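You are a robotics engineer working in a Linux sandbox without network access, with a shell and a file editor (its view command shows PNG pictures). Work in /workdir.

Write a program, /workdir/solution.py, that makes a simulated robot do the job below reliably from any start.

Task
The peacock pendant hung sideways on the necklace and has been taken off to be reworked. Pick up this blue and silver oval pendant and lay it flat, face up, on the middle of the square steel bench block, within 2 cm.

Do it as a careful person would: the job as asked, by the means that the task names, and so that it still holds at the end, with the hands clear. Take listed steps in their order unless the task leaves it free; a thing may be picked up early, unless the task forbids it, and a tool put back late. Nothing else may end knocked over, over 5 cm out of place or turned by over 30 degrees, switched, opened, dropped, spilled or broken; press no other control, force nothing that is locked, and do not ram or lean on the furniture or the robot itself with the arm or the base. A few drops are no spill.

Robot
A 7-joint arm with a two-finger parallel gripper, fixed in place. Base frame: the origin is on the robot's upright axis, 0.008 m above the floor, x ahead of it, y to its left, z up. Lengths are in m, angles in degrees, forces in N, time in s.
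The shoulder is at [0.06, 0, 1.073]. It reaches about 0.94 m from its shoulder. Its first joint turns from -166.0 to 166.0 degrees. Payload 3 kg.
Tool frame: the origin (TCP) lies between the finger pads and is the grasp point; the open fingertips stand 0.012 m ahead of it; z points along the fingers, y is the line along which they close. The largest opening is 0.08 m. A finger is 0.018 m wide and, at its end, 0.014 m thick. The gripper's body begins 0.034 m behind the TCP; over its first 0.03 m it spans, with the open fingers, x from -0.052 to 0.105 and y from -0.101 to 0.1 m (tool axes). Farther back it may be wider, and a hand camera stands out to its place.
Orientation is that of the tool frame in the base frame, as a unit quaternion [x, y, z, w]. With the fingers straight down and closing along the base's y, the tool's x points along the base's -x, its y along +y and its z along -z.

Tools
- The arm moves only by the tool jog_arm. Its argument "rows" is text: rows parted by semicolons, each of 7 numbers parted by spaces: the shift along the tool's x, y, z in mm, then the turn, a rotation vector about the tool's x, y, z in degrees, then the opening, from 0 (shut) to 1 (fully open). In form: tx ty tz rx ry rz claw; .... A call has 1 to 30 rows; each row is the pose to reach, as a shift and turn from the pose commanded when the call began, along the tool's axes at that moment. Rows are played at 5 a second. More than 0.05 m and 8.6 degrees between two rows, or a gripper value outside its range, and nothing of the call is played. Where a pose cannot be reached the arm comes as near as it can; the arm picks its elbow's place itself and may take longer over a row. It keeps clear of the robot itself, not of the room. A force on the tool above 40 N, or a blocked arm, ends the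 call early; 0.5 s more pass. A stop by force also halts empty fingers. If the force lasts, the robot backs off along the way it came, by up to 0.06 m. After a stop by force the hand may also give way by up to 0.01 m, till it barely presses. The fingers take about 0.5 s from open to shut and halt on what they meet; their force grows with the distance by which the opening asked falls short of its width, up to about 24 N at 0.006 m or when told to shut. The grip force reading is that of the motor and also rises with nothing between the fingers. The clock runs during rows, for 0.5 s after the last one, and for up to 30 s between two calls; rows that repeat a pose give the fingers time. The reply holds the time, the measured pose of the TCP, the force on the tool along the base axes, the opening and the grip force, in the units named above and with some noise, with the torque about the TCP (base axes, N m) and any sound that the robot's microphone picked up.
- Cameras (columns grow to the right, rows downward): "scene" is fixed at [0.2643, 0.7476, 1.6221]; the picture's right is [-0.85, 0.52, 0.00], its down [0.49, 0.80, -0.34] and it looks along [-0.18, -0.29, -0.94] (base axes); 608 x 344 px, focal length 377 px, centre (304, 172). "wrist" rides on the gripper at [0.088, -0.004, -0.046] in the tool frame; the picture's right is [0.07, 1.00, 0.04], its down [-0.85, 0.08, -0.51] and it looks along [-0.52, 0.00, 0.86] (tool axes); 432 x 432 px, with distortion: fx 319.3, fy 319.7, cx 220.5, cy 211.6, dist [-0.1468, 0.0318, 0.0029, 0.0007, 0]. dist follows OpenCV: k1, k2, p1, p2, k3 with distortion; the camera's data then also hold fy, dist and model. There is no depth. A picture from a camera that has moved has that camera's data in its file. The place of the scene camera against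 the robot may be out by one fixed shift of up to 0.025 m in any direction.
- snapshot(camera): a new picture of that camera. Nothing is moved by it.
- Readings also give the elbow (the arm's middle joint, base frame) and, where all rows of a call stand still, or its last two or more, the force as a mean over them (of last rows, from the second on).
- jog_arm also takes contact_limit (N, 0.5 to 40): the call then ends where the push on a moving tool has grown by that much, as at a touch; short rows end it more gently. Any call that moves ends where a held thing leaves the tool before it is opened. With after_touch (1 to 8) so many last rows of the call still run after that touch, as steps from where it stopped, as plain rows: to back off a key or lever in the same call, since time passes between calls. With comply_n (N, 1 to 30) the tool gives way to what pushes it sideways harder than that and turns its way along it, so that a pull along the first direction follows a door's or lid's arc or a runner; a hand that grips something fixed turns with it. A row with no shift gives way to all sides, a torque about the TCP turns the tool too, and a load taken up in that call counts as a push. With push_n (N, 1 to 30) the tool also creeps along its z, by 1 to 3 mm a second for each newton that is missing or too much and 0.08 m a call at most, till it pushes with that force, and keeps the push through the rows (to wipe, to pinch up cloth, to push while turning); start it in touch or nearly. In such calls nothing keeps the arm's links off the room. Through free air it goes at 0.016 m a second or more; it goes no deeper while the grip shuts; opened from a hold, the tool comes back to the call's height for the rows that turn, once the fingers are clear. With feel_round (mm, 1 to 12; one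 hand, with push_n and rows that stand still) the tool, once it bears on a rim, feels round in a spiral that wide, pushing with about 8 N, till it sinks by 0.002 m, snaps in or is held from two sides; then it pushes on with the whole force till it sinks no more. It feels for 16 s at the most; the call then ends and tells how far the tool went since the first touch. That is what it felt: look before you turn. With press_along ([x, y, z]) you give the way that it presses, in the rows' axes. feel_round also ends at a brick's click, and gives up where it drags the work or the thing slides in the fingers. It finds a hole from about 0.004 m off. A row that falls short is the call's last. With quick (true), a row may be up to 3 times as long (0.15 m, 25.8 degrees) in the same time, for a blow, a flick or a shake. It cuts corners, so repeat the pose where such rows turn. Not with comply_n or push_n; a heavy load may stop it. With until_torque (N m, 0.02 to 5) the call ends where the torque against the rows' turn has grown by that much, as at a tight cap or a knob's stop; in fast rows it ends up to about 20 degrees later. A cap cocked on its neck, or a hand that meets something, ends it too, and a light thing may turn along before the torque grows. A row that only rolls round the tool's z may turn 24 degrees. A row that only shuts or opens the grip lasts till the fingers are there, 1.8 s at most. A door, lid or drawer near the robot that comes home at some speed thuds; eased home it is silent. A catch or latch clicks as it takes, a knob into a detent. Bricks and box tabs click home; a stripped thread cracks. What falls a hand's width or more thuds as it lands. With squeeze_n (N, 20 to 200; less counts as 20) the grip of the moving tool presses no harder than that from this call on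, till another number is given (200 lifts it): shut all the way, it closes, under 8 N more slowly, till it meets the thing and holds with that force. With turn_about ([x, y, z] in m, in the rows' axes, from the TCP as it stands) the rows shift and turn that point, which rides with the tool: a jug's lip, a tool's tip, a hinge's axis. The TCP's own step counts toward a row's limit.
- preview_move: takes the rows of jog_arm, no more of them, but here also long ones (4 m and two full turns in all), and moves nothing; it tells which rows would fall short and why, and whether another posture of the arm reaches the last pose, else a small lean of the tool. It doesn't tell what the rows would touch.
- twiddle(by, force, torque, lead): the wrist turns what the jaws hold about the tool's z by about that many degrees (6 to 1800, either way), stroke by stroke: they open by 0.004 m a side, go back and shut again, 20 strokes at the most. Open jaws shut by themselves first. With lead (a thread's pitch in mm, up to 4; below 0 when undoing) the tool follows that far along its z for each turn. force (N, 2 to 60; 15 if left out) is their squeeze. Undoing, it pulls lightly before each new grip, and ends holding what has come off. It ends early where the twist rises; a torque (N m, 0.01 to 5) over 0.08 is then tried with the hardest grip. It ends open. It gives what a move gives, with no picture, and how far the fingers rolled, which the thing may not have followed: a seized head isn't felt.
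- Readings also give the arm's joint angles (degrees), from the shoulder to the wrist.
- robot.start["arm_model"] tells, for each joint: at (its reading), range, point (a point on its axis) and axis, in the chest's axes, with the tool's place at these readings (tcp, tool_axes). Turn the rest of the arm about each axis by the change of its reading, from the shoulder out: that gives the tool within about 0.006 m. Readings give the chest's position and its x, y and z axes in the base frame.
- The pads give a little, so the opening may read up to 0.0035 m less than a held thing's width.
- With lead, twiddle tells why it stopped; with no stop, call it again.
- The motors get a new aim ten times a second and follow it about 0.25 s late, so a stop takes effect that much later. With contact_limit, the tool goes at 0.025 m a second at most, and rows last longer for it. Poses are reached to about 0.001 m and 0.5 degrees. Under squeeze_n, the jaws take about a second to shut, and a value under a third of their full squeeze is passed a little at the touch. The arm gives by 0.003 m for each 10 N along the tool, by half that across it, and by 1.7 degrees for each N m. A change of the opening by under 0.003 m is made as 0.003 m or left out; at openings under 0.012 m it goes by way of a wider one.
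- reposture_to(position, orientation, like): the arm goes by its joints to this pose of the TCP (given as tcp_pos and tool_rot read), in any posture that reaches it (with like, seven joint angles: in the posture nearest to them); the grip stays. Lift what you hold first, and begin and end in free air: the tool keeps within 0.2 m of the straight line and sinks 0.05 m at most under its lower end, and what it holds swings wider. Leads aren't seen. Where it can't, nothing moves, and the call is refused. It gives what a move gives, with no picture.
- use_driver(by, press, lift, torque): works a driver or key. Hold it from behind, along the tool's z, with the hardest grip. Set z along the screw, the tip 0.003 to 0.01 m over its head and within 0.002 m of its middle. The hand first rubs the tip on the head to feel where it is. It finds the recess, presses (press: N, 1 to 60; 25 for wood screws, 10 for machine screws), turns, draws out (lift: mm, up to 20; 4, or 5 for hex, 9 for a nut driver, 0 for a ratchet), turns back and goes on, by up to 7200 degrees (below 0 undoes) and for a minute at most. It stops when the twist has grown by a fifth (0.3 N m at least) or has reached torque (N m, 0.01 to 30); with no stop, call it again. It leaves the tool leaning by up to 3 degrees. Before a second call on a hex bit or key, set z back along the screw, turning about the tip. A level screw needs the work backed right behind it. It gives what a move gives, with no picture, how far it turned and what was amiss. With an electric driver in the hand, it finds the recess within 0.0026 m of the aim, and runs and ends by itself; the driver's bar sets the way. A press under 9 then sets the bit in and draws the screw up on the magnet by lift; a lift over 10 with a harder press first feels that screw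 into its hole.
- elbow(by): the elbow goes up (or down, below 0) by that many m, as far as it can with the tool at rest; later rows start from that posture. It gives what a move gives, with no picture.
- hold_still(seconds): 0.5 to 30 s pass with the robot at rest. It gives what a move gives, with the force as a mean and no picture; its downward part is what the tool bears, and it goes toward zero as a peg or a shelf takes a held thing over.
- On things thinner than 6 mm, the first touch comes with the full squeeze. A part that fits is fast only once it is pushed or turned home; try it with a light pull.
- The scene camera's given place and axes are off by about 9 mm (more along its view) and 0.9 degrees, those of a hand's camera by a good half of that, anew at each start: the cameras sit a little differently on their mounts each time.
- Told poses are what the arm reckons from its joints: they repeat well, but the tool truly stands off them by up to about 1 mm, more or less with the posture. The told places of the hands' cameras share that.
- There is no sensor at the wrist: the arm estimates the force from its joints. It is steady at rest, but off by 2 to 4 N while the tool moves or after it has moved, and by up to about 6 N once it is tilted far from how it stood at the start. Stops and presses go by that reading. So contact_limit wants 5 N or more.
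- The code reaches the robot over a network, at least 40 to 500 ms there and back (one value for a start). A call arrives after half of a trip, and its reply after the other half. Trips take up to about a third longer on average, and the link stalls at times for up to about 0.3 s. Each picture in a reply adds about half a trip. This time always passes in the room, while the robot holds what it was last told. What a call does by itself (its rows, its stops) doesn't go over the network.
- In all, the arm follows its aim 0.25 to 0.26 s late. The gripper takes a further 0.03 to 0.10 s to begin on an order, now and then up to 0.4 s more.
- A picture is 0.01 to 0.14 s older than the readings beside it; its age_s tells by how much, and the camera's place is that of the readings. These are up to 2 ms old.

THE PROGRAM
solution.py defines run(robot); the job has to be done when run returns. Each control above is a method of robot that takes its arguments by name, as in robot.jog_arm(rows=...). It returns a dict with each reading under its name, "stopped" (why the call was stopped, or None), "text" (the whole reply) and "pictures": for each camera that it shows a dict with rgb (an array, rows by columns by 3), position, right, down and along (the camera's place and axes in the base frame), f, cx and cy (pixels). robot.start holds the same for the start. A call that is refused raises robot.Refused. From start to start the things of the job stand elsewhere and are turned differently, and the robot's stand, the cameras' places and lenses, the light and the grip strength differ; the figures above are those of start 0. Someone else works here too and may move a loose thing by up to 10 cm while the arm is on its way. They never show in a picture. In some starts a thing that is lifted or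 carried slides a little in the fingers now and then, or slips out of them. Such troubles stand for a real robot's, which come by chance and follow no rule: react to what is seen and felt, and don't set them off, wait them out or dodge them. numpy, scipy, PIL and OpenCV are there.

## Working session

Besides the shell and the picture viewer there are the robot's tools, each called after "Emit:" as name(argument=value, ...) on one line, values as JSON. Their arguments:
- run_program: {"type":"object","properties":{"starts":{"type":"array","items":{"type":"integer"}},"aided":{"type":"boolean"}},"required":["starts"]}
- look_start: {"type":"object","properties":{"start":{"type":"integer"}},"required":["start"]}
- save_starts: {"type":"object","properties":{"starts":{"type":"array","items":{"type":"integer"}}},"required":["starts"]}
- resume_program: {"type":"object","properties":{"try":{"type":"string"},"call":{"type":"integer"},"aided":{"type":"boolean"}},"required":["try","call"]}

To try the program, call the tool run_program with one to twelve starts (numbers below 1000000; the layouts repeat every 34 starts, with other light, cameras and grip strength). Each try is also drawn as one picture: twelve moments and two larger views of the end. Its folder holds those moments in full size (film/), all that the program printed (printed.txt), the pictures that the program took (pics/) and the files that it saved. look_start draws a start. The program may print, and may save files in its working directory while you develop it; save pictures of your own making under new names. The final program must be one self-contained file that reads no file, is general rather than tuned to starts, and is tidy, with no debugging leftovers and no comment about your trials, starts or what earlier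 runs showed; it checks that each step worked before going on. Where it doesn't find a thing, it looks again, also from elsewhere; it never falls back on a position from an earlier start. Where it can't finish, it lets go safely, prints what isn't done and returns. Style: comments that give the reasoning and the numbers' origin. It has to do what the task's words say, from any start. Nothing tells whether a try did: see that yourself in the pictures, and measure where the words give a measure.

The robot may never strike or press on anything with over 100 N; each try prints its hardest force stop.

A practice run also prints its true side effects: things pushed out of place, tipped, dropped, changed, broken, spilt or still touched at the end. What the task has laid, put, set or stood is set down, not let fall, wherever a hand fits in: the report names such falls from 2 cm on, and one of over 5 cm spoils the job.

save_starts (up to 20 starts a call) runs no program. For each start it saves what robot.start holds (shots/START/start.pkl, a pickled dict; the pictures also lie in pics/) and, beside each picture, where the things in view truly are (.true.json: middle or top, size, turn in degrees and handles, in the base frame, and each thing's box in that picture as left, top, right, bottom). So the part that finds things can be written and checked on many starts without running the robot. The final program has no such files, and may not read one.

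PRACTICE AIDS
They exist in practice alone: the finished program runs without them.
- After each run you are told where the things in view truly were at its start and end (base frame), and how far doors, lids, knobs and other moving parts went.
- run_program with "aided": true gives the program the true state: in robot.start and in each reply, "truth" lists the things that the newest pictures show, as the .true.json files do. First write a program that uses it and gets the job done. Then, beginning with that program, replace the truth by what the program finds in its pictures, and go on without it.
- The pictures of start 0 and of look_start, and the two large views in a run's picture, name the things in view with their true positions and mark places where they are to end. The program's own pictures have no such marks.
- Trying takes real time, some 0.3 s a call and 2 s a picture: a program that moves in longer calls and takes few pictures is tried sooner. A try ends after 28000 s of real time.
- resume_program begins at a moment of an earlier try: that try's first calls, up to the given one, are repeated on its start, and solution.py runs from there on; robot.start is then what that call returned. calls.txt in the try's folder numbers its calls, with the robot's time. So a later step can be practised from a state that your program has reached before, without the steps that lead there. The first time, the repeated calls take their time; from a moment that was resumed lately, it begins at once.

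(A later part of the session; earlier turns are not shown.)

Emit:
run_program(starts=[408,409,410,411,412,413,414,415,416,417,418,419])

```text
start 408: the program ran to its end; ended at 60 s after 38 calls; force stops 0; side effects: none; picture: runs/044_start408/film.png
truly, at the start (base frame, m): peacock pendant middle [0.299, 0.437, 0.757], turned 134.0 degrees; bench block face top [0.362, 0.672, 0.771], turned -54.0 degrees; copper disc middle [0.246, 0.691, 0.752], turned -66.0 degrees; steel bench block middle [0.362, 0.672, 0.761], turned -48.0 degrees; copper disc middle [0.318, 0.745, 0.752], turned -41.0 degrees
truly, at the end (base frame, m): peacock pendant middle [0.363, 0.67, 0.776], turned 156.0 degrees; bench block face top [0.362, 0.672, 0.771], turned -54.0 degrees; turquoise bead middle [0.421, 0.558, 0.756], turned 60.0 degrees; steel bench block middle [0.362, 0.672, 0.761], turned -48.0 degrees; copper disc middle [0.246, 0.691, 0.752], turned -66.0 degrees; copper disc middle [0.318, 0.745, 0.752], turned -41.0 degrees; copper disc middle [0.357, 0.774, 0.752], turned 10.0 degrees; flat-nose pliers middle [0.559, 0.606, 0.756], turned 21.0 degrees; flat-nose pliers handle middle [0.538, 0.637, 0.756], turned to -0.0 degrees (shut 17.0, open 0.0); carnelian bead middle [0.537, 0.691, 0.756], turned 3.0 degrees; digital caliper middle [0.463, 0.826, 0.756], turned -81.0 degrees; stone bead link middle [0.587, 0.745, 0.76], turned -82.0 degrees; caliper slide middle [0.471, 0.856, 0.758], slid to 0.022 (shut 0.0, open 0.1); chain-nose pliers middle [0.634, 0.393, 0.756], turned -82.0 degrees; stone bead link middle [0.603, 0.745, 0.76], turned -107.0 degrees; chasing hammer middle [0.282, 0.836, 0.764], turned 86.0 degrees
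truly, parts that move: flat-nose pliers handle turns from 17 (shut) to 0 (open) degrees: -0 at the start, -0 to -0 on the way, -0 at the end; chain-nose pliers handle turns from 17 (shut) to 0 (open) degrees: -0 at the start, -0 to -0 on the way, -0 at the end; caliper slide slides from 0 (shut) to 100 (open) mm: 22 at the start, 22 to 22 on the way, 22 at the end; bead box catch turns from 0 (shut) to 30 (open) degrees: -0 at the start, -0 to -0 on the way, -0 at the end; bead box lid turns from 0 (shut) to 105 (open) degrees: 94.1 at the start, 94.1 to 94.1 on the way, 94.1 at the end
Done: the pendant lies face up on the middle of the bench block.

start 409: the program ran to its end; ended at 50 s after 33 calls; force stops 0; side effects: none; picture: runs/044_start409/film.png
truly, at the start (base frame, m): peacock pendant middle [0.464, 0.375, 0.772], turned -101.0 degrees; bench block face top [0.433, 0.654, 0.785], turned -62.0 degrees; copper disc middle [0.335, 0.65, 0.767], turned -97.0 degrees; steel bench block middle [0.433, 0.654, 0.775], turned -56.0 degrees; copper disc middle [0.376, 0.754, 0.767], turned -33.0 degrees; turquoise bead middle [0.471, 0.511, 0.77], turned 47.0 degrees; copper disc middle [0.396, 0.737, 0.767], turned -32.0 degrees
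truly, at the end (base frame, m): peacock pendant middle [0.432, 0.655, 0.791], turned -33.0 degrees; bench block face top [0.433, 0.654, 0.785], turned -62.0 degrees; turquoise bead middle [0.471, 0.511, 0.77], turned 47.0 degrees; copper disc middle [0.335, 0.65, 0.767], turned -97.0 degrees; steel bench block middle [0.433, 0.654, 0.775], turned -56.0 degrees; flat-nose pliers handle middle [0.513, 0.491, 0.77], turned to -0.0 degrees (shut 17.0, open 0.0); flat-nose pliers middle [0.544, 0.472, 0.77], turned 45.0 degrees; copper disc middle [0.396, 0.737, 0.767], turned -32.0 degrees; copper disc middle [0.376, 0.754, 0.767], turned -33.0 degrees; carnelian bead middle [0.535, 0.678, 0.77], turned -95.0 degrees; caliper slide middle [0.478, 0.794, 0.772], slid to 0.022 (shut 0.0, open 0.1); digital caliper middle [0.502, 0.776, 0.77], turned -12.0 degrees; chasing hammer middle [0.337, 0.79, 0.778], turned 53.0 degrees; chain-nose pliers handle middle [0.64, 0.35, 0.77], turned to -0.0 degrees (shut 17.0, open 0.0); stone bead link middle [0.679, 0.623, 0.774], turned -71.0 degrees; chain-nose pliers middle [0.651, 0.316, 0.77], turned 5.0 degrees
truly, parts that move: flat-nose pliers handle turns from 17 (shut) to 0 (open) degrees: -0 at the start, -0 to -0 on the way, -0 at the end; chain-nose pliers handle turns from 17 (shut) to 0 (open) degrees: -0 at the start, -0 to -0 on the way, -0 at the end; caliper slide slides from 0 (shut) to 100 (open) mm: 22 at the start, 22 to 22 on the way, 22 at the end; white task lamp switch turns from 0 (shut) to 60 (open) degrees: 60 at the start, 60 to 60 on the way, 60 at the end
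Done: the pendant lies face up on the middle of the bench block.

start 410: the program ran to its end; ended at 63 s after 33 calls; force stops 0; side effects: none; picture: runs/044_start410/film.png
truly, at the start (base frame, m): peacock pendant middle [0.164, 0.454, 0.766], turned -142.0 degrees; bench block face top [0.314, 0.704, 0.779], turned -56.0 degrees; copper disc middle [0.224, 0.769, 0.761], turned -67.0 degrees; steel bench block middle [0.314, 0.704, 0.77], turned -50.0 degrees
truly, at the end (base frame, m): peacock pendant middle [0.314, 0.702, 0.785], turned 159.0 degrees; bench block face top [0.314, 0.704, 0.779], turned -56.0 degrees; steel bench block middle [0.314, 0.704, 0.77], turned -50.0 degrees; turquoise bead middle [0.431, 0.633, 0.764], turned -47.0 degrees; flat-nose pliers handle middle [0.455, 0.529, 0.765], turned to -0.0 degrees (shut 17.0, open 0.0); copper disc middle [0.224, 0.769, 0.761], turned -67.0 degrees; copper disc middle [0.272, 0.781, 0.761], turned -77.0 degrees; flat-nose pliers middle [0.488, 0.534, 0.765], turned 84.0 degrees; copper disc middle [0.276, 0.811, 0.761], turned -81.0 degrees; carnelian bead middle [0.469, 0.721, 0.764], turned -46.0 degrees; chain-nose pliers middle [0.566, 0.43, 0.765], turned -61.0 degrees; stone bead link middle [0.548, 0.709, 0.769], turned -63.0 degrees; caliper slide middle [0.386, 0.866, 0.767], slid to 0.022 (shut 0.0, open 0.1); stone bead link middle [0.563, 0.714, 0.769], turned -88.0 degrees; ear wire middle [0.537, 0.77, 0.765], turned -65.0 degrees; chasing hammer middle [0.184, 0.878, 0.773], turned 21.0 degrees
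truly, parts that move: flat-nose pliers handle turns from 17 (shut) to 0 (open) degrees: -0 at the start, -0 to -0 on the way, -0 at the end; chain-nose pliers handle turns from 17 (shut) to 0 (open) degrees: -0 at the start, -0 to -0 on the way, -0 at the end; caliper slide slides from 0 (shut) to 100 (open) mm: 22 at the start, 22 to 22 on the way, 22 at the end
Done: the pendant lies face up on the middle of the bench block.

start 411: the program ran to its end; ended at 49 s after 33 calls; force stops 0; side effects: none; picture: runs/044_start411/film.png
truly, at the start (base frame, m): peacock pendant middle [0.418, 0.46, 0.772], turned -73.0 degrees; bench block face top [0.375, 0.657, 0.785], turned -52.0 degrees; chain-nose pliers middle [0.623, 0.333, 0.77], turned -22.0 degrees; chain-nose pliers handle middle [0.629, 0.368, 0.771], turned to -0.0 degrees (shut 17.0, open 0.0); flat-nose pliers middle [0.536, 0.506, 0.771], turned 20.0 degrees; stone bead link middle [0.752, 0.328, 0.77], turned 137.0 degrees; stone bead link middle [0.724, 0.395, 0.77], turned 46.0 degrees; stone bead link middle [0.774, 0.307, 0.77], turned -43.0 degrees; wire-wrapped silk bead middle [0.753, 0.36, 0.771], turned -81.0 degrees; round pendant blank middle [0.791, 0.231, 0.767], turned 137.0 degrees; flat-nose pliers handle middle [0.516, 0.536, 0.771], turned to -0.0 degrees (shut 17.0, open 0.0); wire-wrapped silk bead middle [0.804, 0.301, 0.772], turned -44.0 degrees
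truly, at the end (base frame, m): peacock pendant middle [0.375, 0.658, 0.791], turned -24.0 degrees; bench block face top [0.375, 0.656, 0.785], turned -52.0 degrees; turquoise bead middle [0.384, 0.546, 0.77], turned 12.0 degrees; steel bench block middle [0.375, 0.656, 0.776], turned -46.0 degrees; copper disc middle [0.29, 0.706, 0.767], turned -25.0 degrees; carnelian bead middle [0.48, 0.611, 0.77], turned -10.0 degrees; flat-nose pliers handle middle [0.516, 0.536, 0.771], turned to -0.0 degrees (shut 17.0, open 0.0); copper disc middle [0.293, 0.739, 0.767], turned -35.0 degrees; flat-nose pliers middle [0.536, 0.506, 0.771], turned 20.0 degrees; copper disc middle [0.337, 0.759, 0.767], turned -73.0 degrees; stone bead link middle [0.554, 0.641, 0.774], turned -59.0 degrees; stone bead link middle [0.569, 0.647, 0.774], turned -84.0 degrees; ear wire middle [0.538, 0.702, 0.771], turned -61.0 degrees; caliper slide middle [0.394, 0.819, 0.773], slid to 0.022 (shut 0.0, open 0.1); turquoise bead middle [0.596, 0.64, 0.775], turned 119.0 degrees; turquoise bead middle [0.585, 0.669, 0.775], turned 25.0 degrees
truly, parts that move: chain-nose pliers handle turns from 17 (shut) to 0 (open) degrees: -0 at the start, -0 to -0 on the way, -0 at the end; flat-nose pliers handle turns from 17 (shut) to 0 (open) degrees: -0 at the start, -0 to -0 on the way, -0 at the end; bead box catch turns from 0 (shut) to 30 (open) degrees: -0 at the start, -0 to -0 on the way, -0 at the end; caliper slide slides from 0 (shut) to 100 (open) mm: 22 at the start, 22 to 22 on the way, 22 at the end
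Done: the pendant lies face up on the middle of the bench block.

start 412: the program ran to its end; ended at 75 s after 45 calls; force stops 0; side effects: none; picture: runs/044_start412/film.png
truly, at the start (base frame, m): peacock pendant middle [0.204, 0.528, 0.769], turned 176.0 degrees; bench block face top [0.392, 0.723, 0.782], turned -37.0 degrees; turquoise bead middle [0.405, 0.611, 0.767], turned 3.0 degrees; copper disc middle [0.317, 0.724, 0.764], turned -67.0 degrees; carnelian bead middle [0.475, 0.666, 0.767], turned -9.0 degrees; steel bench block middle [0.392, 0.723, 0.772], turned -31.0 degrees; flat-nose pliers handle middle [0.558, 0.594, 0.767], turned to -0.0 degrees (shut 17.0, open 0.0); flat-nose pliers middle [0.592, 0.583, 0.767], turned 59.0 degrees; copper disc middle [0.296, 0.764, 0.764], turned -12.0 degrees; chain-nose pliers middle [0.687, 0.472, 0.767], turned -92.0 degrees
truly, at the end (base frame, m): peacock pendant middle [0.392, 0.722, 0.788], turned 155.0 degrees; bench block face top [0.392, 0.723, 0.782], turned -37.0 degrees; turquoise bead middle [0.405, 0.611, 0.767], turned 3.0 degrees; copper disc middle [0.317, 0.724, 0.764], turned -67.0 degrees; steel bench block middle [0.392, 0.723, 0.772], turned -31.0 degrees; carnelian bead middle [0.475, 0.666, 0.767], turned -9.0 degrees; copper disc middle [0.296, 0.764, 0.764], turned -12.0 degrees; flat-nose pliers handle middle [0.558, 0.594, 0.767], turned to -0.0 degrees (shut 17.0, open 0.0); flat-nose pliers middle [0.592, 0.583, 0.767], turned 59.0 degrees; copper disc middle [0.402, 0.837, 0.764], turned -76.0 degrees; howlite bead middle [0.585, 0.75, 0.771], turned -14.0 degrees; howlite bead middle [0.59, 0.766, 0.771], turned 127.0 degrees;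 howlite bead middle [0.615, 0.742, 0.771], turned 80.0 degrees; jasper bead middle [0.593, 0.787, 0.772], turned -14.0 degrees; tiger eye bead middle [0.634, 0.738, 0.773], turned 33.0 degrees; digital caliper middle [0.449, 0.894, 0.767], turned -92.0 degrees
truly, parts that move: flat-nose pliers handle turns from 17 (shut) to 0 (open) degrees: -0 at the start, -0 to -0 on the way, -0 at the end; chain-nose pliers handle turns from 17 (shut) to 0 (open) degrees: -0 at the start, -0 to -0 on the way, -0 at the end; caliper slide slides from 0 (shut) to 100 (open) mm: 22 at the start, 22 to 22 on the way, 22 at the end; bead box lid turns from 0 (shut) to 105 (open) degrees: 105 at the start, 105 to 105 on the way, 105 at the end; white task lamp switch turns from 0 (shut) to 60 (open) degrees: 60 at the start, 60 to 60 on the way, 60 at the end
Done: the pendant lies face up on the middle of the bench block.

start 413: the program ran to its end; ended at 69 s after 44 calls; force stops 0; side effects: none; picture: runs/044_start413/film.png
truly, at the start (base frame, m): peacock pendant middle [0.06, 0.604, 0.762], turned -99.0 degrees; bench block face top [0.259, 0.69, 0.775], turned -45.0 degrees
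truly, at the end (base frame, m): peacock pendant middle [0.259, 0.69, 0.781], turned -15.0 degrees; bench block face top [0.259, 0.69, 0.775], turned -45.0 degrees; steel bench block middle [0.259, 0.69, 0.766], turned -39.0 degrees; copper disc middle [0.22, 0.751, 0.757], turned -60.0 degrees; copper disc middle [0.192, 0.755, 0.757], turned -48.0 degrees; flat-nose pliers handle middle [0.434, 0.596, 0.761], turned to -0.0 degrees (shut 17.0, open 0.0); flat-nose pliers middle [0.452, 0.565, 0.76], turned 17.0 degrees; copper disc middle [0.217, 0.788, 0.757], turned -12.0 degrees; digital caliper middle [0.263, 0.808, 0.761], turned -30.0 degrees; caliper slide middle [0.245, 0.833, 0.762], slid to 0.022 (shut 0.0, open 0.1); chain-nose pliers middle [0.512, 0.4, 0.76], turned -47.0 degrees; bead organiser box middle [0.517, 0.723, 0.77], turned -49.0 degrees; chain-nose pliers handle middle [0.533, 0.43, 0.761], turned to -0.0 degrees (shut 17.0, open 0.0); chasing hammer middle [0.159, 0.909, 0.769], turned 24.0 degrees
truly, parts that move: caliper slide slides from 0 (shut) to 100 (open) mm: 22 at the start, 22 to 22 on the way, 22 at the end; flat-nose pliers handle turns from 17 (shut) to 0 (open) degrees: -0 at the start, -0 to -0 on the way, -0 at the end; chain-nose pliers handle turns from 17 (shut) to 0 (open) degrees: -0 at the start, -0 to -0 on the way, -0 at the end
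Done: the pendant lies face up on the middle of the bench block.

start 414: the program ran to its end; ended at 105 s after 69 calls; force stops 0; side effects: none; picture: runs/044_start414/film.png
truly, at the start (base frame, m): peacock pendant middle [0.411, 0.458, 0.759], turned -122.0 degrees; bench block face top [0.308, 0.745, 0.773], turned -36.0 degrees; copper disc middle [0.226, 0.723, 0.754], turned 20.0 degrees; steel bench block middle [0.308, 0.745, 0.763], turned -30.0 degrees; turquoise bead middle [0.414, 0.693, 0.758], turned -20.0 degrees
truly, at the end (base frame, m): peacock pendant middle [0.307, 0.741, 0.778], turned 79.0 degrees; bench block face top [0.308, 0.745, 0.773], turned -36.0 degrees; copper disc middle [0.226, 0.723, 0.754], turned 20.0 degrees; steel bench block middle [0.308, 0.745, 0.763], turned -30.0 degrees; flat-nose pliers middle [0.511, 0.657, 0.758], turned -11.0 degrees; copper disc middle [0.239, 0.826, 0.754], turned -59.0 degrees; copper disc middle [0.31, 0.833, 0.754], turned -49.0 degrees; flat-nose pliers handle middle [0.51, 0.695, 0.759], turned to -0.0 degrees (shut 17.0, open 0.0); chain-nose pliers middle [0.602, 0.483, 0.758], turned -29.0 degrees; chasing hammer middle [0.207, 0.857, 0.766], turned 69.0 degrees; digital caliper middle [0.381, 0.893, 0.758], turned -16.0 degrees; chain-nose pliers handle middle [0.611, 0.517, 0.758], turned to -0.0 degrees (shut 17.0, open 0.0)
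truly, parts that move: flat-nose pliers handle turns from 17 (shut) to 0 (open) degrees: -0 at the start, -0 to -0 on the way, -0 at the end; chain-nose pliers handle turns from 17 (shut) to 0 (open) degrees: -0 at the start, -0 to -0 on the way, -0 at the end; caliper slide slides from 0 (shut) to 100 (open) mm: 22 at the start, 22 to 22 on the way, 22 at the end; bead box lid turns from 0 (shut) to 105 (open) degrees: 105 at the start, 105 to 105 on the way, 105 at the end; large jump ring end turns from 0 (shut) to 35 (open) degrees: 0 at the start, 0 to 0 on the way, 0 at the end
Done: the pendant lies face up on the middle of the bench block.

start 415: the program ran to its end; ended at 68 s after 40 calls; force stops 0; side effects: none; picture: runs/044_start415/film.png
truly, at the start (base frame, m): peacock pendant middle [0.321, 0.624, 0.775], turned 43.0 degrees; bench block face top [0.485, 0.621, 0.788], turned -34.0 degrees; copper disc middle [0.399, 0.661, 0.77], turned -70.0 degrees
truly, at the end (base frame, m): peacock pendant middle [0.484, 0.62, 0.794], turned -35.0 degrees; bench block face top [0.485, 0.621, 0.788], turned -34.0 degrees; turquoise bead middle [0.527, 0.554, 0.773], turned 4.0 degrees; steel bench block middle [0.485, 0.621, 0.779], turned -28.0 degrees; copper disc middle [0.399, 0.661, 0.77], turned -70.0 degrees; copper disc middle [0.426, 0.672, 0.77], turned -54.0 degrees; carnelian bead middle [0.612, 0.545, 0.773], turned -1.0 degrees; copper disc middle [0.542, 0.659, 0.77], turned -95.0 degrees; flat-nose pliers middle [0.648, 0.466, 0.774], turned -31.0 degrees; flat-nose pliers handle middle [0.659, 0.5, 0.774], turned to -0.0 degrees (shut 17.0, open 0.0); caliper slide middle [0.518, 0.736, 0.776], slid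 to 0.022 (shut 0.0, open 0.1); digital caliper middle [0.541, 0.715, 0.774], turned -18.0 degrees; chain-nose pliers handle middle [0.682, 0.295, 0.774], turned to -0.0 degrees (shut 17.0, open 0.0); chasing hammer middle [0.351, 0.807, 0.782], turned 27.0 degrees; howlite bead middle [0.728, 0.634, 0.777], turned 83.0 degrees; ear wire middle [0.743, 0.598, 0.774], turned -3.0 degrees
truly, parts that move: flat-nose pliers handle turns from 17 (shut) to 0 (open) degrees: -0 at the start, -0 to -0 on the way, -0 at the end; caliper slide slides from 0 (shut) to 100 (open) mm: 22 at the start, 22 to 22 on the way, 22 at the end; chain-nose pliers handle turns from 17 (shut) to 0 (open) degrees: -0 at the start, -0 to -0 on the way, -0 at the end
Done: the pendant lies face up on the middle of the bench block.

start 416: the program ran to its end; ended at 74 s after 49 calls; force stops 0; side effects: none; picture: runs/044_start416/film.png
truly, at the start (base frame, m): peacock pendant middle [0.071, 0.612, 0.761], turned -64.0 degrees; bench block face top [0.269, 0.713, 0.774], turned -35.0 degrees
truly, at the end (base frame, m): peacock pendant middle [0.27, 0.714, 0.78], turned -19.0 degrees; bench block face top [0.269, 0.713, 0.774], turned -35.0 degrees; copper disc middle [0.199, 0.674, 0.756], turned -2.0 degrees; steel bench block middle [0.269, 0.713, 0.765], turned -29.0 degrees; carnelian bead middle [0.344, 0.709, 0.759], turned -49.0 degrees; turquoise bead middle [0.395, 0.661, 0.759], turned 35.0 degrees; flat-nose pliers middle [0.452, 0.535, 0.76], turned 2.0 degrees; flat-nose pliers handle middle [0.443, 0.57, 0.76], turned to -0.0 degrees (shut 17.0, open 0.0); copper disc middle [0.304, 0.781, 0.756], turned -26.0 degrees; copper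 disc middle [0.183, 0.791, 0.756], turned -4.0 degrees; howlite bead middle [0.462, 0.728, 0.763], turned 2.0 degrees; howlite bead middle [0.462, 0.745, 0.763], turned 143.0 degrees; jasper bead middle [0.46, 0.766, 0.764], turned 2.0 degrees; howlite bead middle [0.477, 0.744, 0.763], turned 49.0 degrees; howlite bead middle [0.493, 0.729, 0.763], turned 96.0 degrees; jasper bead middle [0.476, 0.766, 0.764], turned -170.0 degrees
truly, parts that move: flat-nose pliers handle turns from 17 (shut) to 0 (open) degrees: -0 at the start, -0 to -0 on the way, -0 at the end; bead box lid turns from 0 (shut) to 105 (open) degrees: 105 at the start, 105 to 105 on the way, 105 at the end; chain-nose pliers handle turns from 17 (shut) to 0 (open) degrees: -0 at the start, -0 to -0 on the way, -0 at the end; caliper slide slides from 0 (shut) to 100 (open) mm: 22 at the start, 22 to 22 on the way, 22 at the end
Done: the pendant lies face up on the middle of the bench block.

start 417: the program ran to its end; ended at 67 s after 38 calls; force stops 0; side effects: none; picture: runs/044_start417/film.png
truly, at the start (base frame, m): peacock pendant middle [0.115, 0.653, 0.771], turned -123.0 degrees; bench block face top [0.419, 0.686, 0.784], turned -49.0 degrees; steel bench block middle [0.419, 0.686, 0.774], turned -43.0 degrees; turquoise bead middle [0.478, 0.642, 0.769], turned 40.0 degrees
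truly, at the end (base frame, m): peacock pendant middle [0.419, 0.685, 0.79], turned 152.0 degrees; bench block face top [0.419, 0.686, 0.784], turned -49.0 degrees; steel bench block middle [0.419, 0.686, 0.774], turned -43.0 degrees; turquoise bead middle [0.478, 0.642, 0.769], turned 40.0 degrees; carnelian bead middle [0.486, 0.707, 0.769], turned -40.0 degrees; flat-nose pliers middle [0.592, 0.551, 0.769], turned -29.0 degrees; copper disc middle [0.342, 0.774, 0.766], turned -28.0 degrees; copper disc middle [0.43, 0.773, 0.766], turned -80.0 degrees; copper disc middle [0.372, 0.79, 0.766], turned 5.0 degrees; flat-nose pliers handle middle [0.601, 0.584, 0.769], turned to -0.0 degrees (shut 17.0, open 0.0); ear wire middle [0.61, 0.641, 0.769], turned -26.0 degrees; howlite bead middle [0.585, 0.699, 0.773], turned -34.0 degrees; howlite bead middle [0.611, 0.681, 0.773], turned 60.0 degrees; tiger eye bead middle [0.627, 0.671, 0.775], turned 13.0 degrees; chasing hammer middle [0.278, 0.796, 0.777], turned 52.0 degrees; stone bead link middle [0.658, 0.6, 0.773], turned -24.0 degrees
truly, parts that move: flat-nose pliers handle turns from 17 (shut) to 0 (open) degrees: -0 at the start, -0 to -0 on the way, -0 at the end; chain-nose pliers handle turns from 17 (shut) to 0 (open) degrees: -0 at the start, -0 to -0 on the way, -0 at the end; caliper slide slides from 0 (shut) to 100 (open) mm: 22 at the start, 22 to 22 on the way, 22 at the end
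Done: the pendant lies face up on the middle of the bench block.

start 418: the program ran to its end; ended at 56 s after 33 calls; force stops 0; side effects: none; picture: runs/044_start418/film.png
truly, at the start (base frame, m): peacock pendant middle [0.068, 0.484, 0.769], turned 158.0 degrees; bench block face top [0.252, 0.695, 0.782], turned -58.0 degrees; chain-nose pliers middle [0.548, 0.366, 0.767], turned -57.0 degrees; chain-nose pliers handle middle [0.575, 0.394, 0.768], turned to -0.0 degrees (shut 17.0, open 0.0); stone bead link middle [0.602, 0.377, 0.767], turned 160.0 degrees; wire-wrapped silk bead middle [0.645, 0.426, 0.768], turned -78.0 degrees; stone bead link middle [0.669, 0.374, 0.767], turned -40.0 degrees; flat-nose pliers middle [0.44, 0.589, 0.767], turned 72.0 degrees; round pendant blank middle [0.691, 0.3, 0.764], turned 140.0 degrees; stone bead link middle [0.637, 0.482, 0.767], turned 109.0 degrees; wire-wrapped silk bead middle [0.699, 0.37, 0.768], turned -41.0 degrees; flat-nose pliers handle middle [0.402, 0.593, 0.768], turned to -0.0 degrees (shut 17.0, open 0.0); small clear bag middle [0.698, 0.435, 0.764]; stone bead link middle [0.727, 0.365, 0.767], turned -135.0 degrees; wire-wrapped silk bead middle [0.751, 0.376, 0.768], turned 11.0 degrees; wire-wrapped silk bead middle [0.7, 0.492, 0.768], turned -46.0 degrees
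truly, at the end (base frame, m): peacock pendant middle [0.255, 0.692, 0.788], turned 166.0 degrees; bench block face top [0.252, 0.695, 0.782], turned -58.0 degrees; turquoise bead middle [0.27, 0.591, 0.767], turned -6.0 degrees; steel bench block middle [0.252, 0.695, 0.772], turned -52.0 degrees; copper disc middle [0.132, 0.723, 0.764], turned -41.0 degrees; flat-nose pliers handle middle [0.402, 0.593, 0.768], turned to -0.0 degrees (shut 17.0, open 0.0); carnelian bead middle [0.391, 0.672, 0.767], turned -7.0 degrees; copper disc middle [0.182, 0.774, 0.764], turned 19.0 degrees; flat-nose pliers middle [0.44, 0.589, 0.767], turned 72.0 degrees; copper disc middle [0.23, 0.793, 0.764], turned 10.0 degrees; ear wire middle [0.457, 0.719, 0.767], turned -16.0 degrees; howlite bead middle [0.423, 0.77, 0.771], turned -24.0 degrees; howlite bead middle [0.451, 0.757, 0.771], turned 70.0 degrees; tiger eye bead middle [0.468, 0.75, 0.773], turned 23.0 degrees; caliper slide middle [0.291, 0.872, 0.769], slid to 0.022 (shut 0.0, open 0.1); digital caliper middle [0.317, 0.855, 0.767], turned -9.0 degrees
truly, parts that move: chain-nose pliers handle turns from 17 (shut) to 0 (open) degrees: -0 at the start, -0 to -0 on the way, -0 at the end; flat-nose pliers handle turns from 17 (shut) to 0 (open) degrees: -0 at the start, -0 to -0 on the way, -0 at the end; caliper slide slides from 0 (shut) to 100 (open) mm: 22 at the start, 22 to 22 on the way, 22 at the end; bead box lid turns from 0 (shut) to 105 (open) degrees: 105 at the start, 105 to 105 on the way, 105 at the end; large jump ring end turns from 0 (shut) to 35 (open) degrees: 0 at the start, 0 to 0 on the way, 0 at the end
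Done: the pendant lies face up on the middle of the bench block.

start 419: the program ran to its end; ended at 48 s after 33 calls; force stops 0; side effects: none; picture: runs/044_start419/film.png
truly, at the start (base frame, m): peacock pendant middle [0.221, 0.687, 0.762], turned -147.0 degrees; bench block face top [0.466, 0.651, 0.775], turned -62.0 degrees; flat-nose pliers middle [0.559, 0.473, 0.761], turned -5.0 degrees; flat-nose pliers handle middle [0.554, 0.511, 0.761], turned to -0.0 degrees (shut 17.0, open 0.0)
truly, at the end (base frame, m): peacock pendant middle [0.467, 0.653, 0.781], turned 147.0 degrees; bench block face top [0.466, 0.651, 0.775], turned -62.0 degrees; copper disc middle [0.367, 0.649, 0.757], turned -56.0 degrees; steel bench block middle [0.466, 0.651, 0.766], turned -56.0 degrees; flat-nose pliers middle [0.559, 0.473, 0.761], turned -5.0 degrees; turquoise bead middle [0.528, 0.594, 0.76], turned -40.0 degrees; flat-nose pliers handle middle [0.554, 0.511, 0.761], turned to -0.0 degrees (shut 17.0, open 0.0); copper disc middle [0.508, 0.699, 0.757], turned -65.0 degrees; copper disc middle [0.439, 0.74, 0.757], turned -87.0 degrees; carnelian bead middle [0.623, 0.588, 0.76], turned -17.0 degrees; digital caliper middle [0.578, 0.721, 0.761], turned -70.0 degrees; caliper slide middle [0.58, 0.752, 0.763], slid to 0.022 (shut 0.0, open 0.1); howlite bead middle [0.678, 0.679, 0.764], turned -2.0 degrees; howlite bead middle [0.68, 0.697, 0.764], turned 139.0 degrees; chasing hammer middle [0.401, 0.802, 0.769], turned 54.0 degrees; jasper bead middle [0.679, 0.718, 0.765], turned -2.0 degrees
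truly, parts that move: flat-nose pliers handle turns from 17 (shut) to 0 (open) degrees: -0 at the start, -0 to -0 on the way, -0 at the end; caliper slide slides from 0 (shut) to 100 (open) mm: 22 at the start, 22 to 22 on the way, 22 at the end; bead box lid turns from 0 (shut) to 105 (open) degrees: 93 at the start, 93 to 93 on the way, 93 at the end; white task lamp switch turns from 0 (shut) to 60 (open) degrees: 60 at the start, 60 to 60 on the way, 60 at the end
Done: the pendant lies face up on the middle of the bench block.
```

View /workdir/runs/044_start414/film.png

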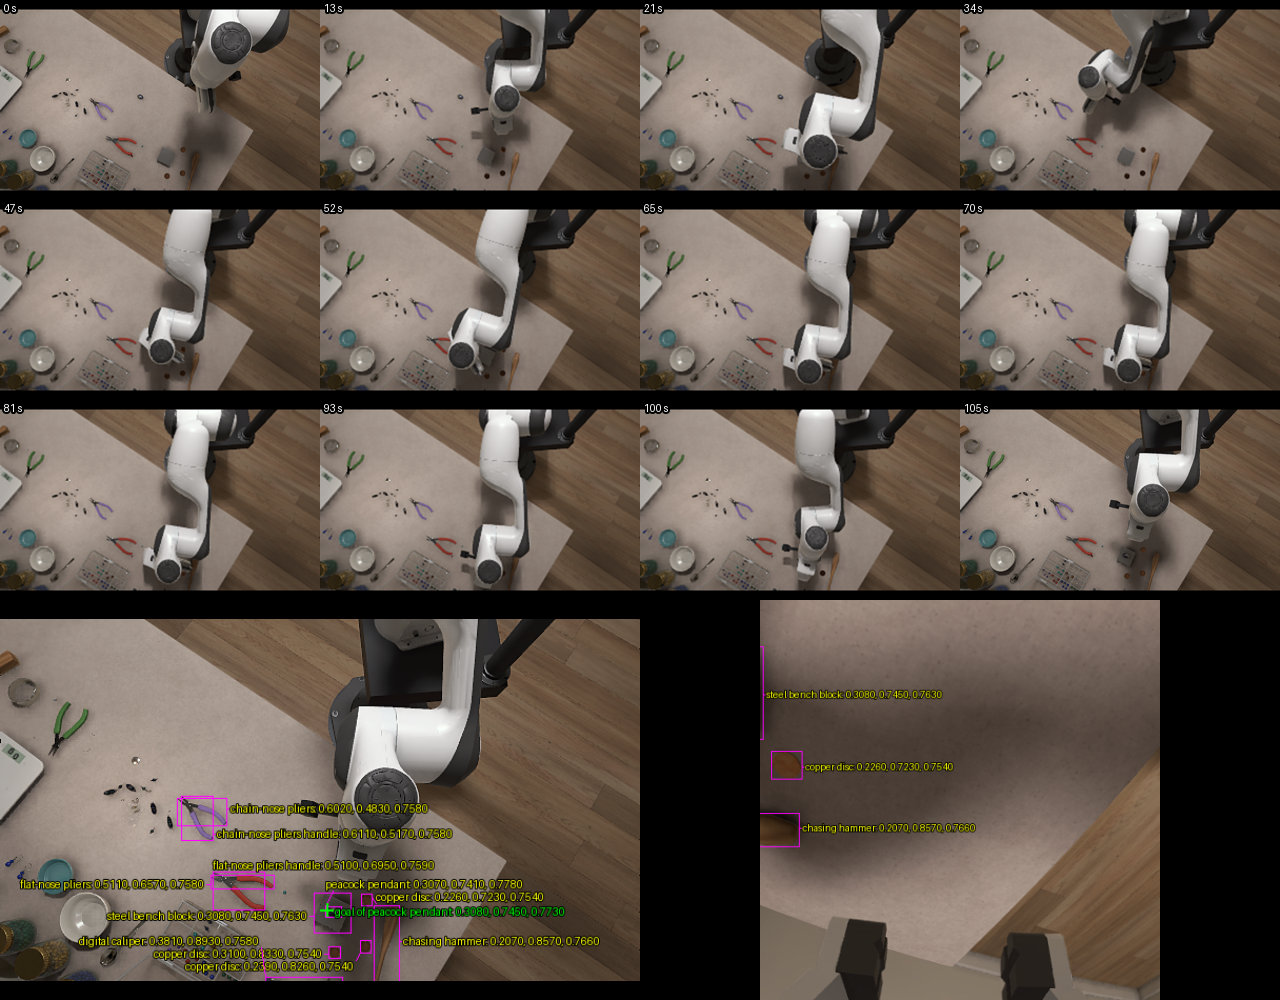

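```bash
cd /workdir && ls runs/044_start414 runs/044_start414/pics && cut -c1-170 runs/044_start414/calls.txt
```

```text
runs/044_start414:
calls.txt
film
film.png
pics
printed.txt
solution.py

runs/044_start414/pics:
000_scene.json
000_scene.png
000_wrist.json
000_wrist.png
004_wrist.json
004_wrist.png
006_wrist.json
006_wrist.png
008_wrist.json
008_wrist.png
011_wrist.json
011_wrist.png
013_wrist.json
013_wrist.png
017_wrist.json
017_wrist.png
019_wrist.json
019_wrist.png
022_wrist.json
022_wrist.png
024_wrist.json
024_wrist.png
027_wrist.json
027_wrist.png
037_wrist.json
037_wrist.png
039_wrist.json
039_wrist.png
042_wrist.json
042_wrist.png
050_wrist.json
050_wrist.png
057_wrist.json
057_wrist.png
059_wrist.json
059_wrist.png
062_wrist.json
062_wrist.png
073_wrist.json
073_wrist.png
084_wrist.json
084_wrist.png
1 2.5 s reposture_to
2 5.2 s jog_arm
3 5.3 s snapshot
4 6.5 s jog_arm
5 6.7 s snapshot
6 8.4 s jog_arm
7 8.7 s snapshot
8 12.6 s jog_arm
9 12.7 s snapshot
10 14.3 s jog_arm
11 14.5 s snapshot
12 16.1 s jog_arm
13 21.4 s jog_arm
14 21.5 s snapshot
15 25.7 s jog_arm
16 25.8 s snapshot
17 29.1 s jog_arm
18 29.2 s snapshot
19 32.7 s jog_arm
20 32.9 s snapshot
21 34.5 s jog_arm
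22 34.6 s snapshot
23 38.4 s jog_arm
24 39.3 s jog_arm
25 41.8 s jog_arm
26 43.9 s jog_arm
27 46.9 s jog_arm
28 48.1 s jog_arm
29 49.4 s jog_arm
30 49.5 s snapshot
31 51.9 s jog_arm
32 52.0 s snapshot
33 54.0 s jog_arm
34 54.1 s snapshot
35 58.0 s jog_arm
36 58.9 s jog_arm
37 61.3 s jog_arm
38 62.9 s jog_arm
39 65.1 s jog_arm
40 65.2 s snapshot
41 67.6 s jog_arm
42 68.5 s jog_arm
43 70.3 s jog_arm
44 71.5 s jog_arm
45 72.7 s jog_arm
46 72.8 s snapshot
47 74.5 s jog_arm
48 74.6 s snapshot
49 76.2 s jog_arm
50 76.3 s snapshot
51 77.4 s jog_arm
52 81.3 s jog_arm
53 82.1 s jog_arm
54 83.1 s jog_arm
55 85.5 s jog_arm
56 86.5 s jog_arm
57 87.5 s jog_arm
58 88.5 s jog_arm
59 88.6 s snapshot
60 89.7 s jog_arm
61 92.9 s jog_arm
62 94.3 s jog_arm
63 96.0 s jog_arm
64 96.8 s jog_arm
65 99.6 s jog_arm
66 100.8 s jog_arm
67 102.3 s jog_arm
68 102.4 s snapshot
69 104.9 s jog_arm
```

```bash
cd /workdir && cat > dev/lastpics.py <<'E'
import sys,glob,cv2,numpy as np
def sheet(items,out,cols=4):
    ims=[]
    for label,f in items:
        im=cv2.imread(f); im=np.uint8(255*(im/255.)**0.75)
        cv2.putText(im,label,(5,22),0,0.7,(0,255,255),2); ims.append(im)
    while len(ims)%cols: ims.append(np.zeros_like(ims[0]))
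    cv2.imwrite(out,np.vstack([np.hstack(ims[i:i+cols]) for i in range(0,len(ims),cols)]))
if len(sys.argv)==2:
    sheet([(d.split('start')[1],sorted(glob.glob(d+'/pics/*_wrist.png'))[-1]) for d in sorted(glob.glob(f'runs/{sys.argv[1]}_start*'))],'/tmp/last.png')
else:
    items=[]
    for s in sys.argv[2:]:
        items+=[(s+':'+f.split('/')[-1][:3],f) for f in sorted(glob.glob(f'runs/{sys.argv[1]}_start{s}/pics/*_wrist.png'))[7:]]
    sheet(items,'/tmp/seq.png',4 if len(items)<=12 else 6)
E
python dev/lastpics.py 044; python dev/lastpics.py 044 414
```

```text
(no output)
```

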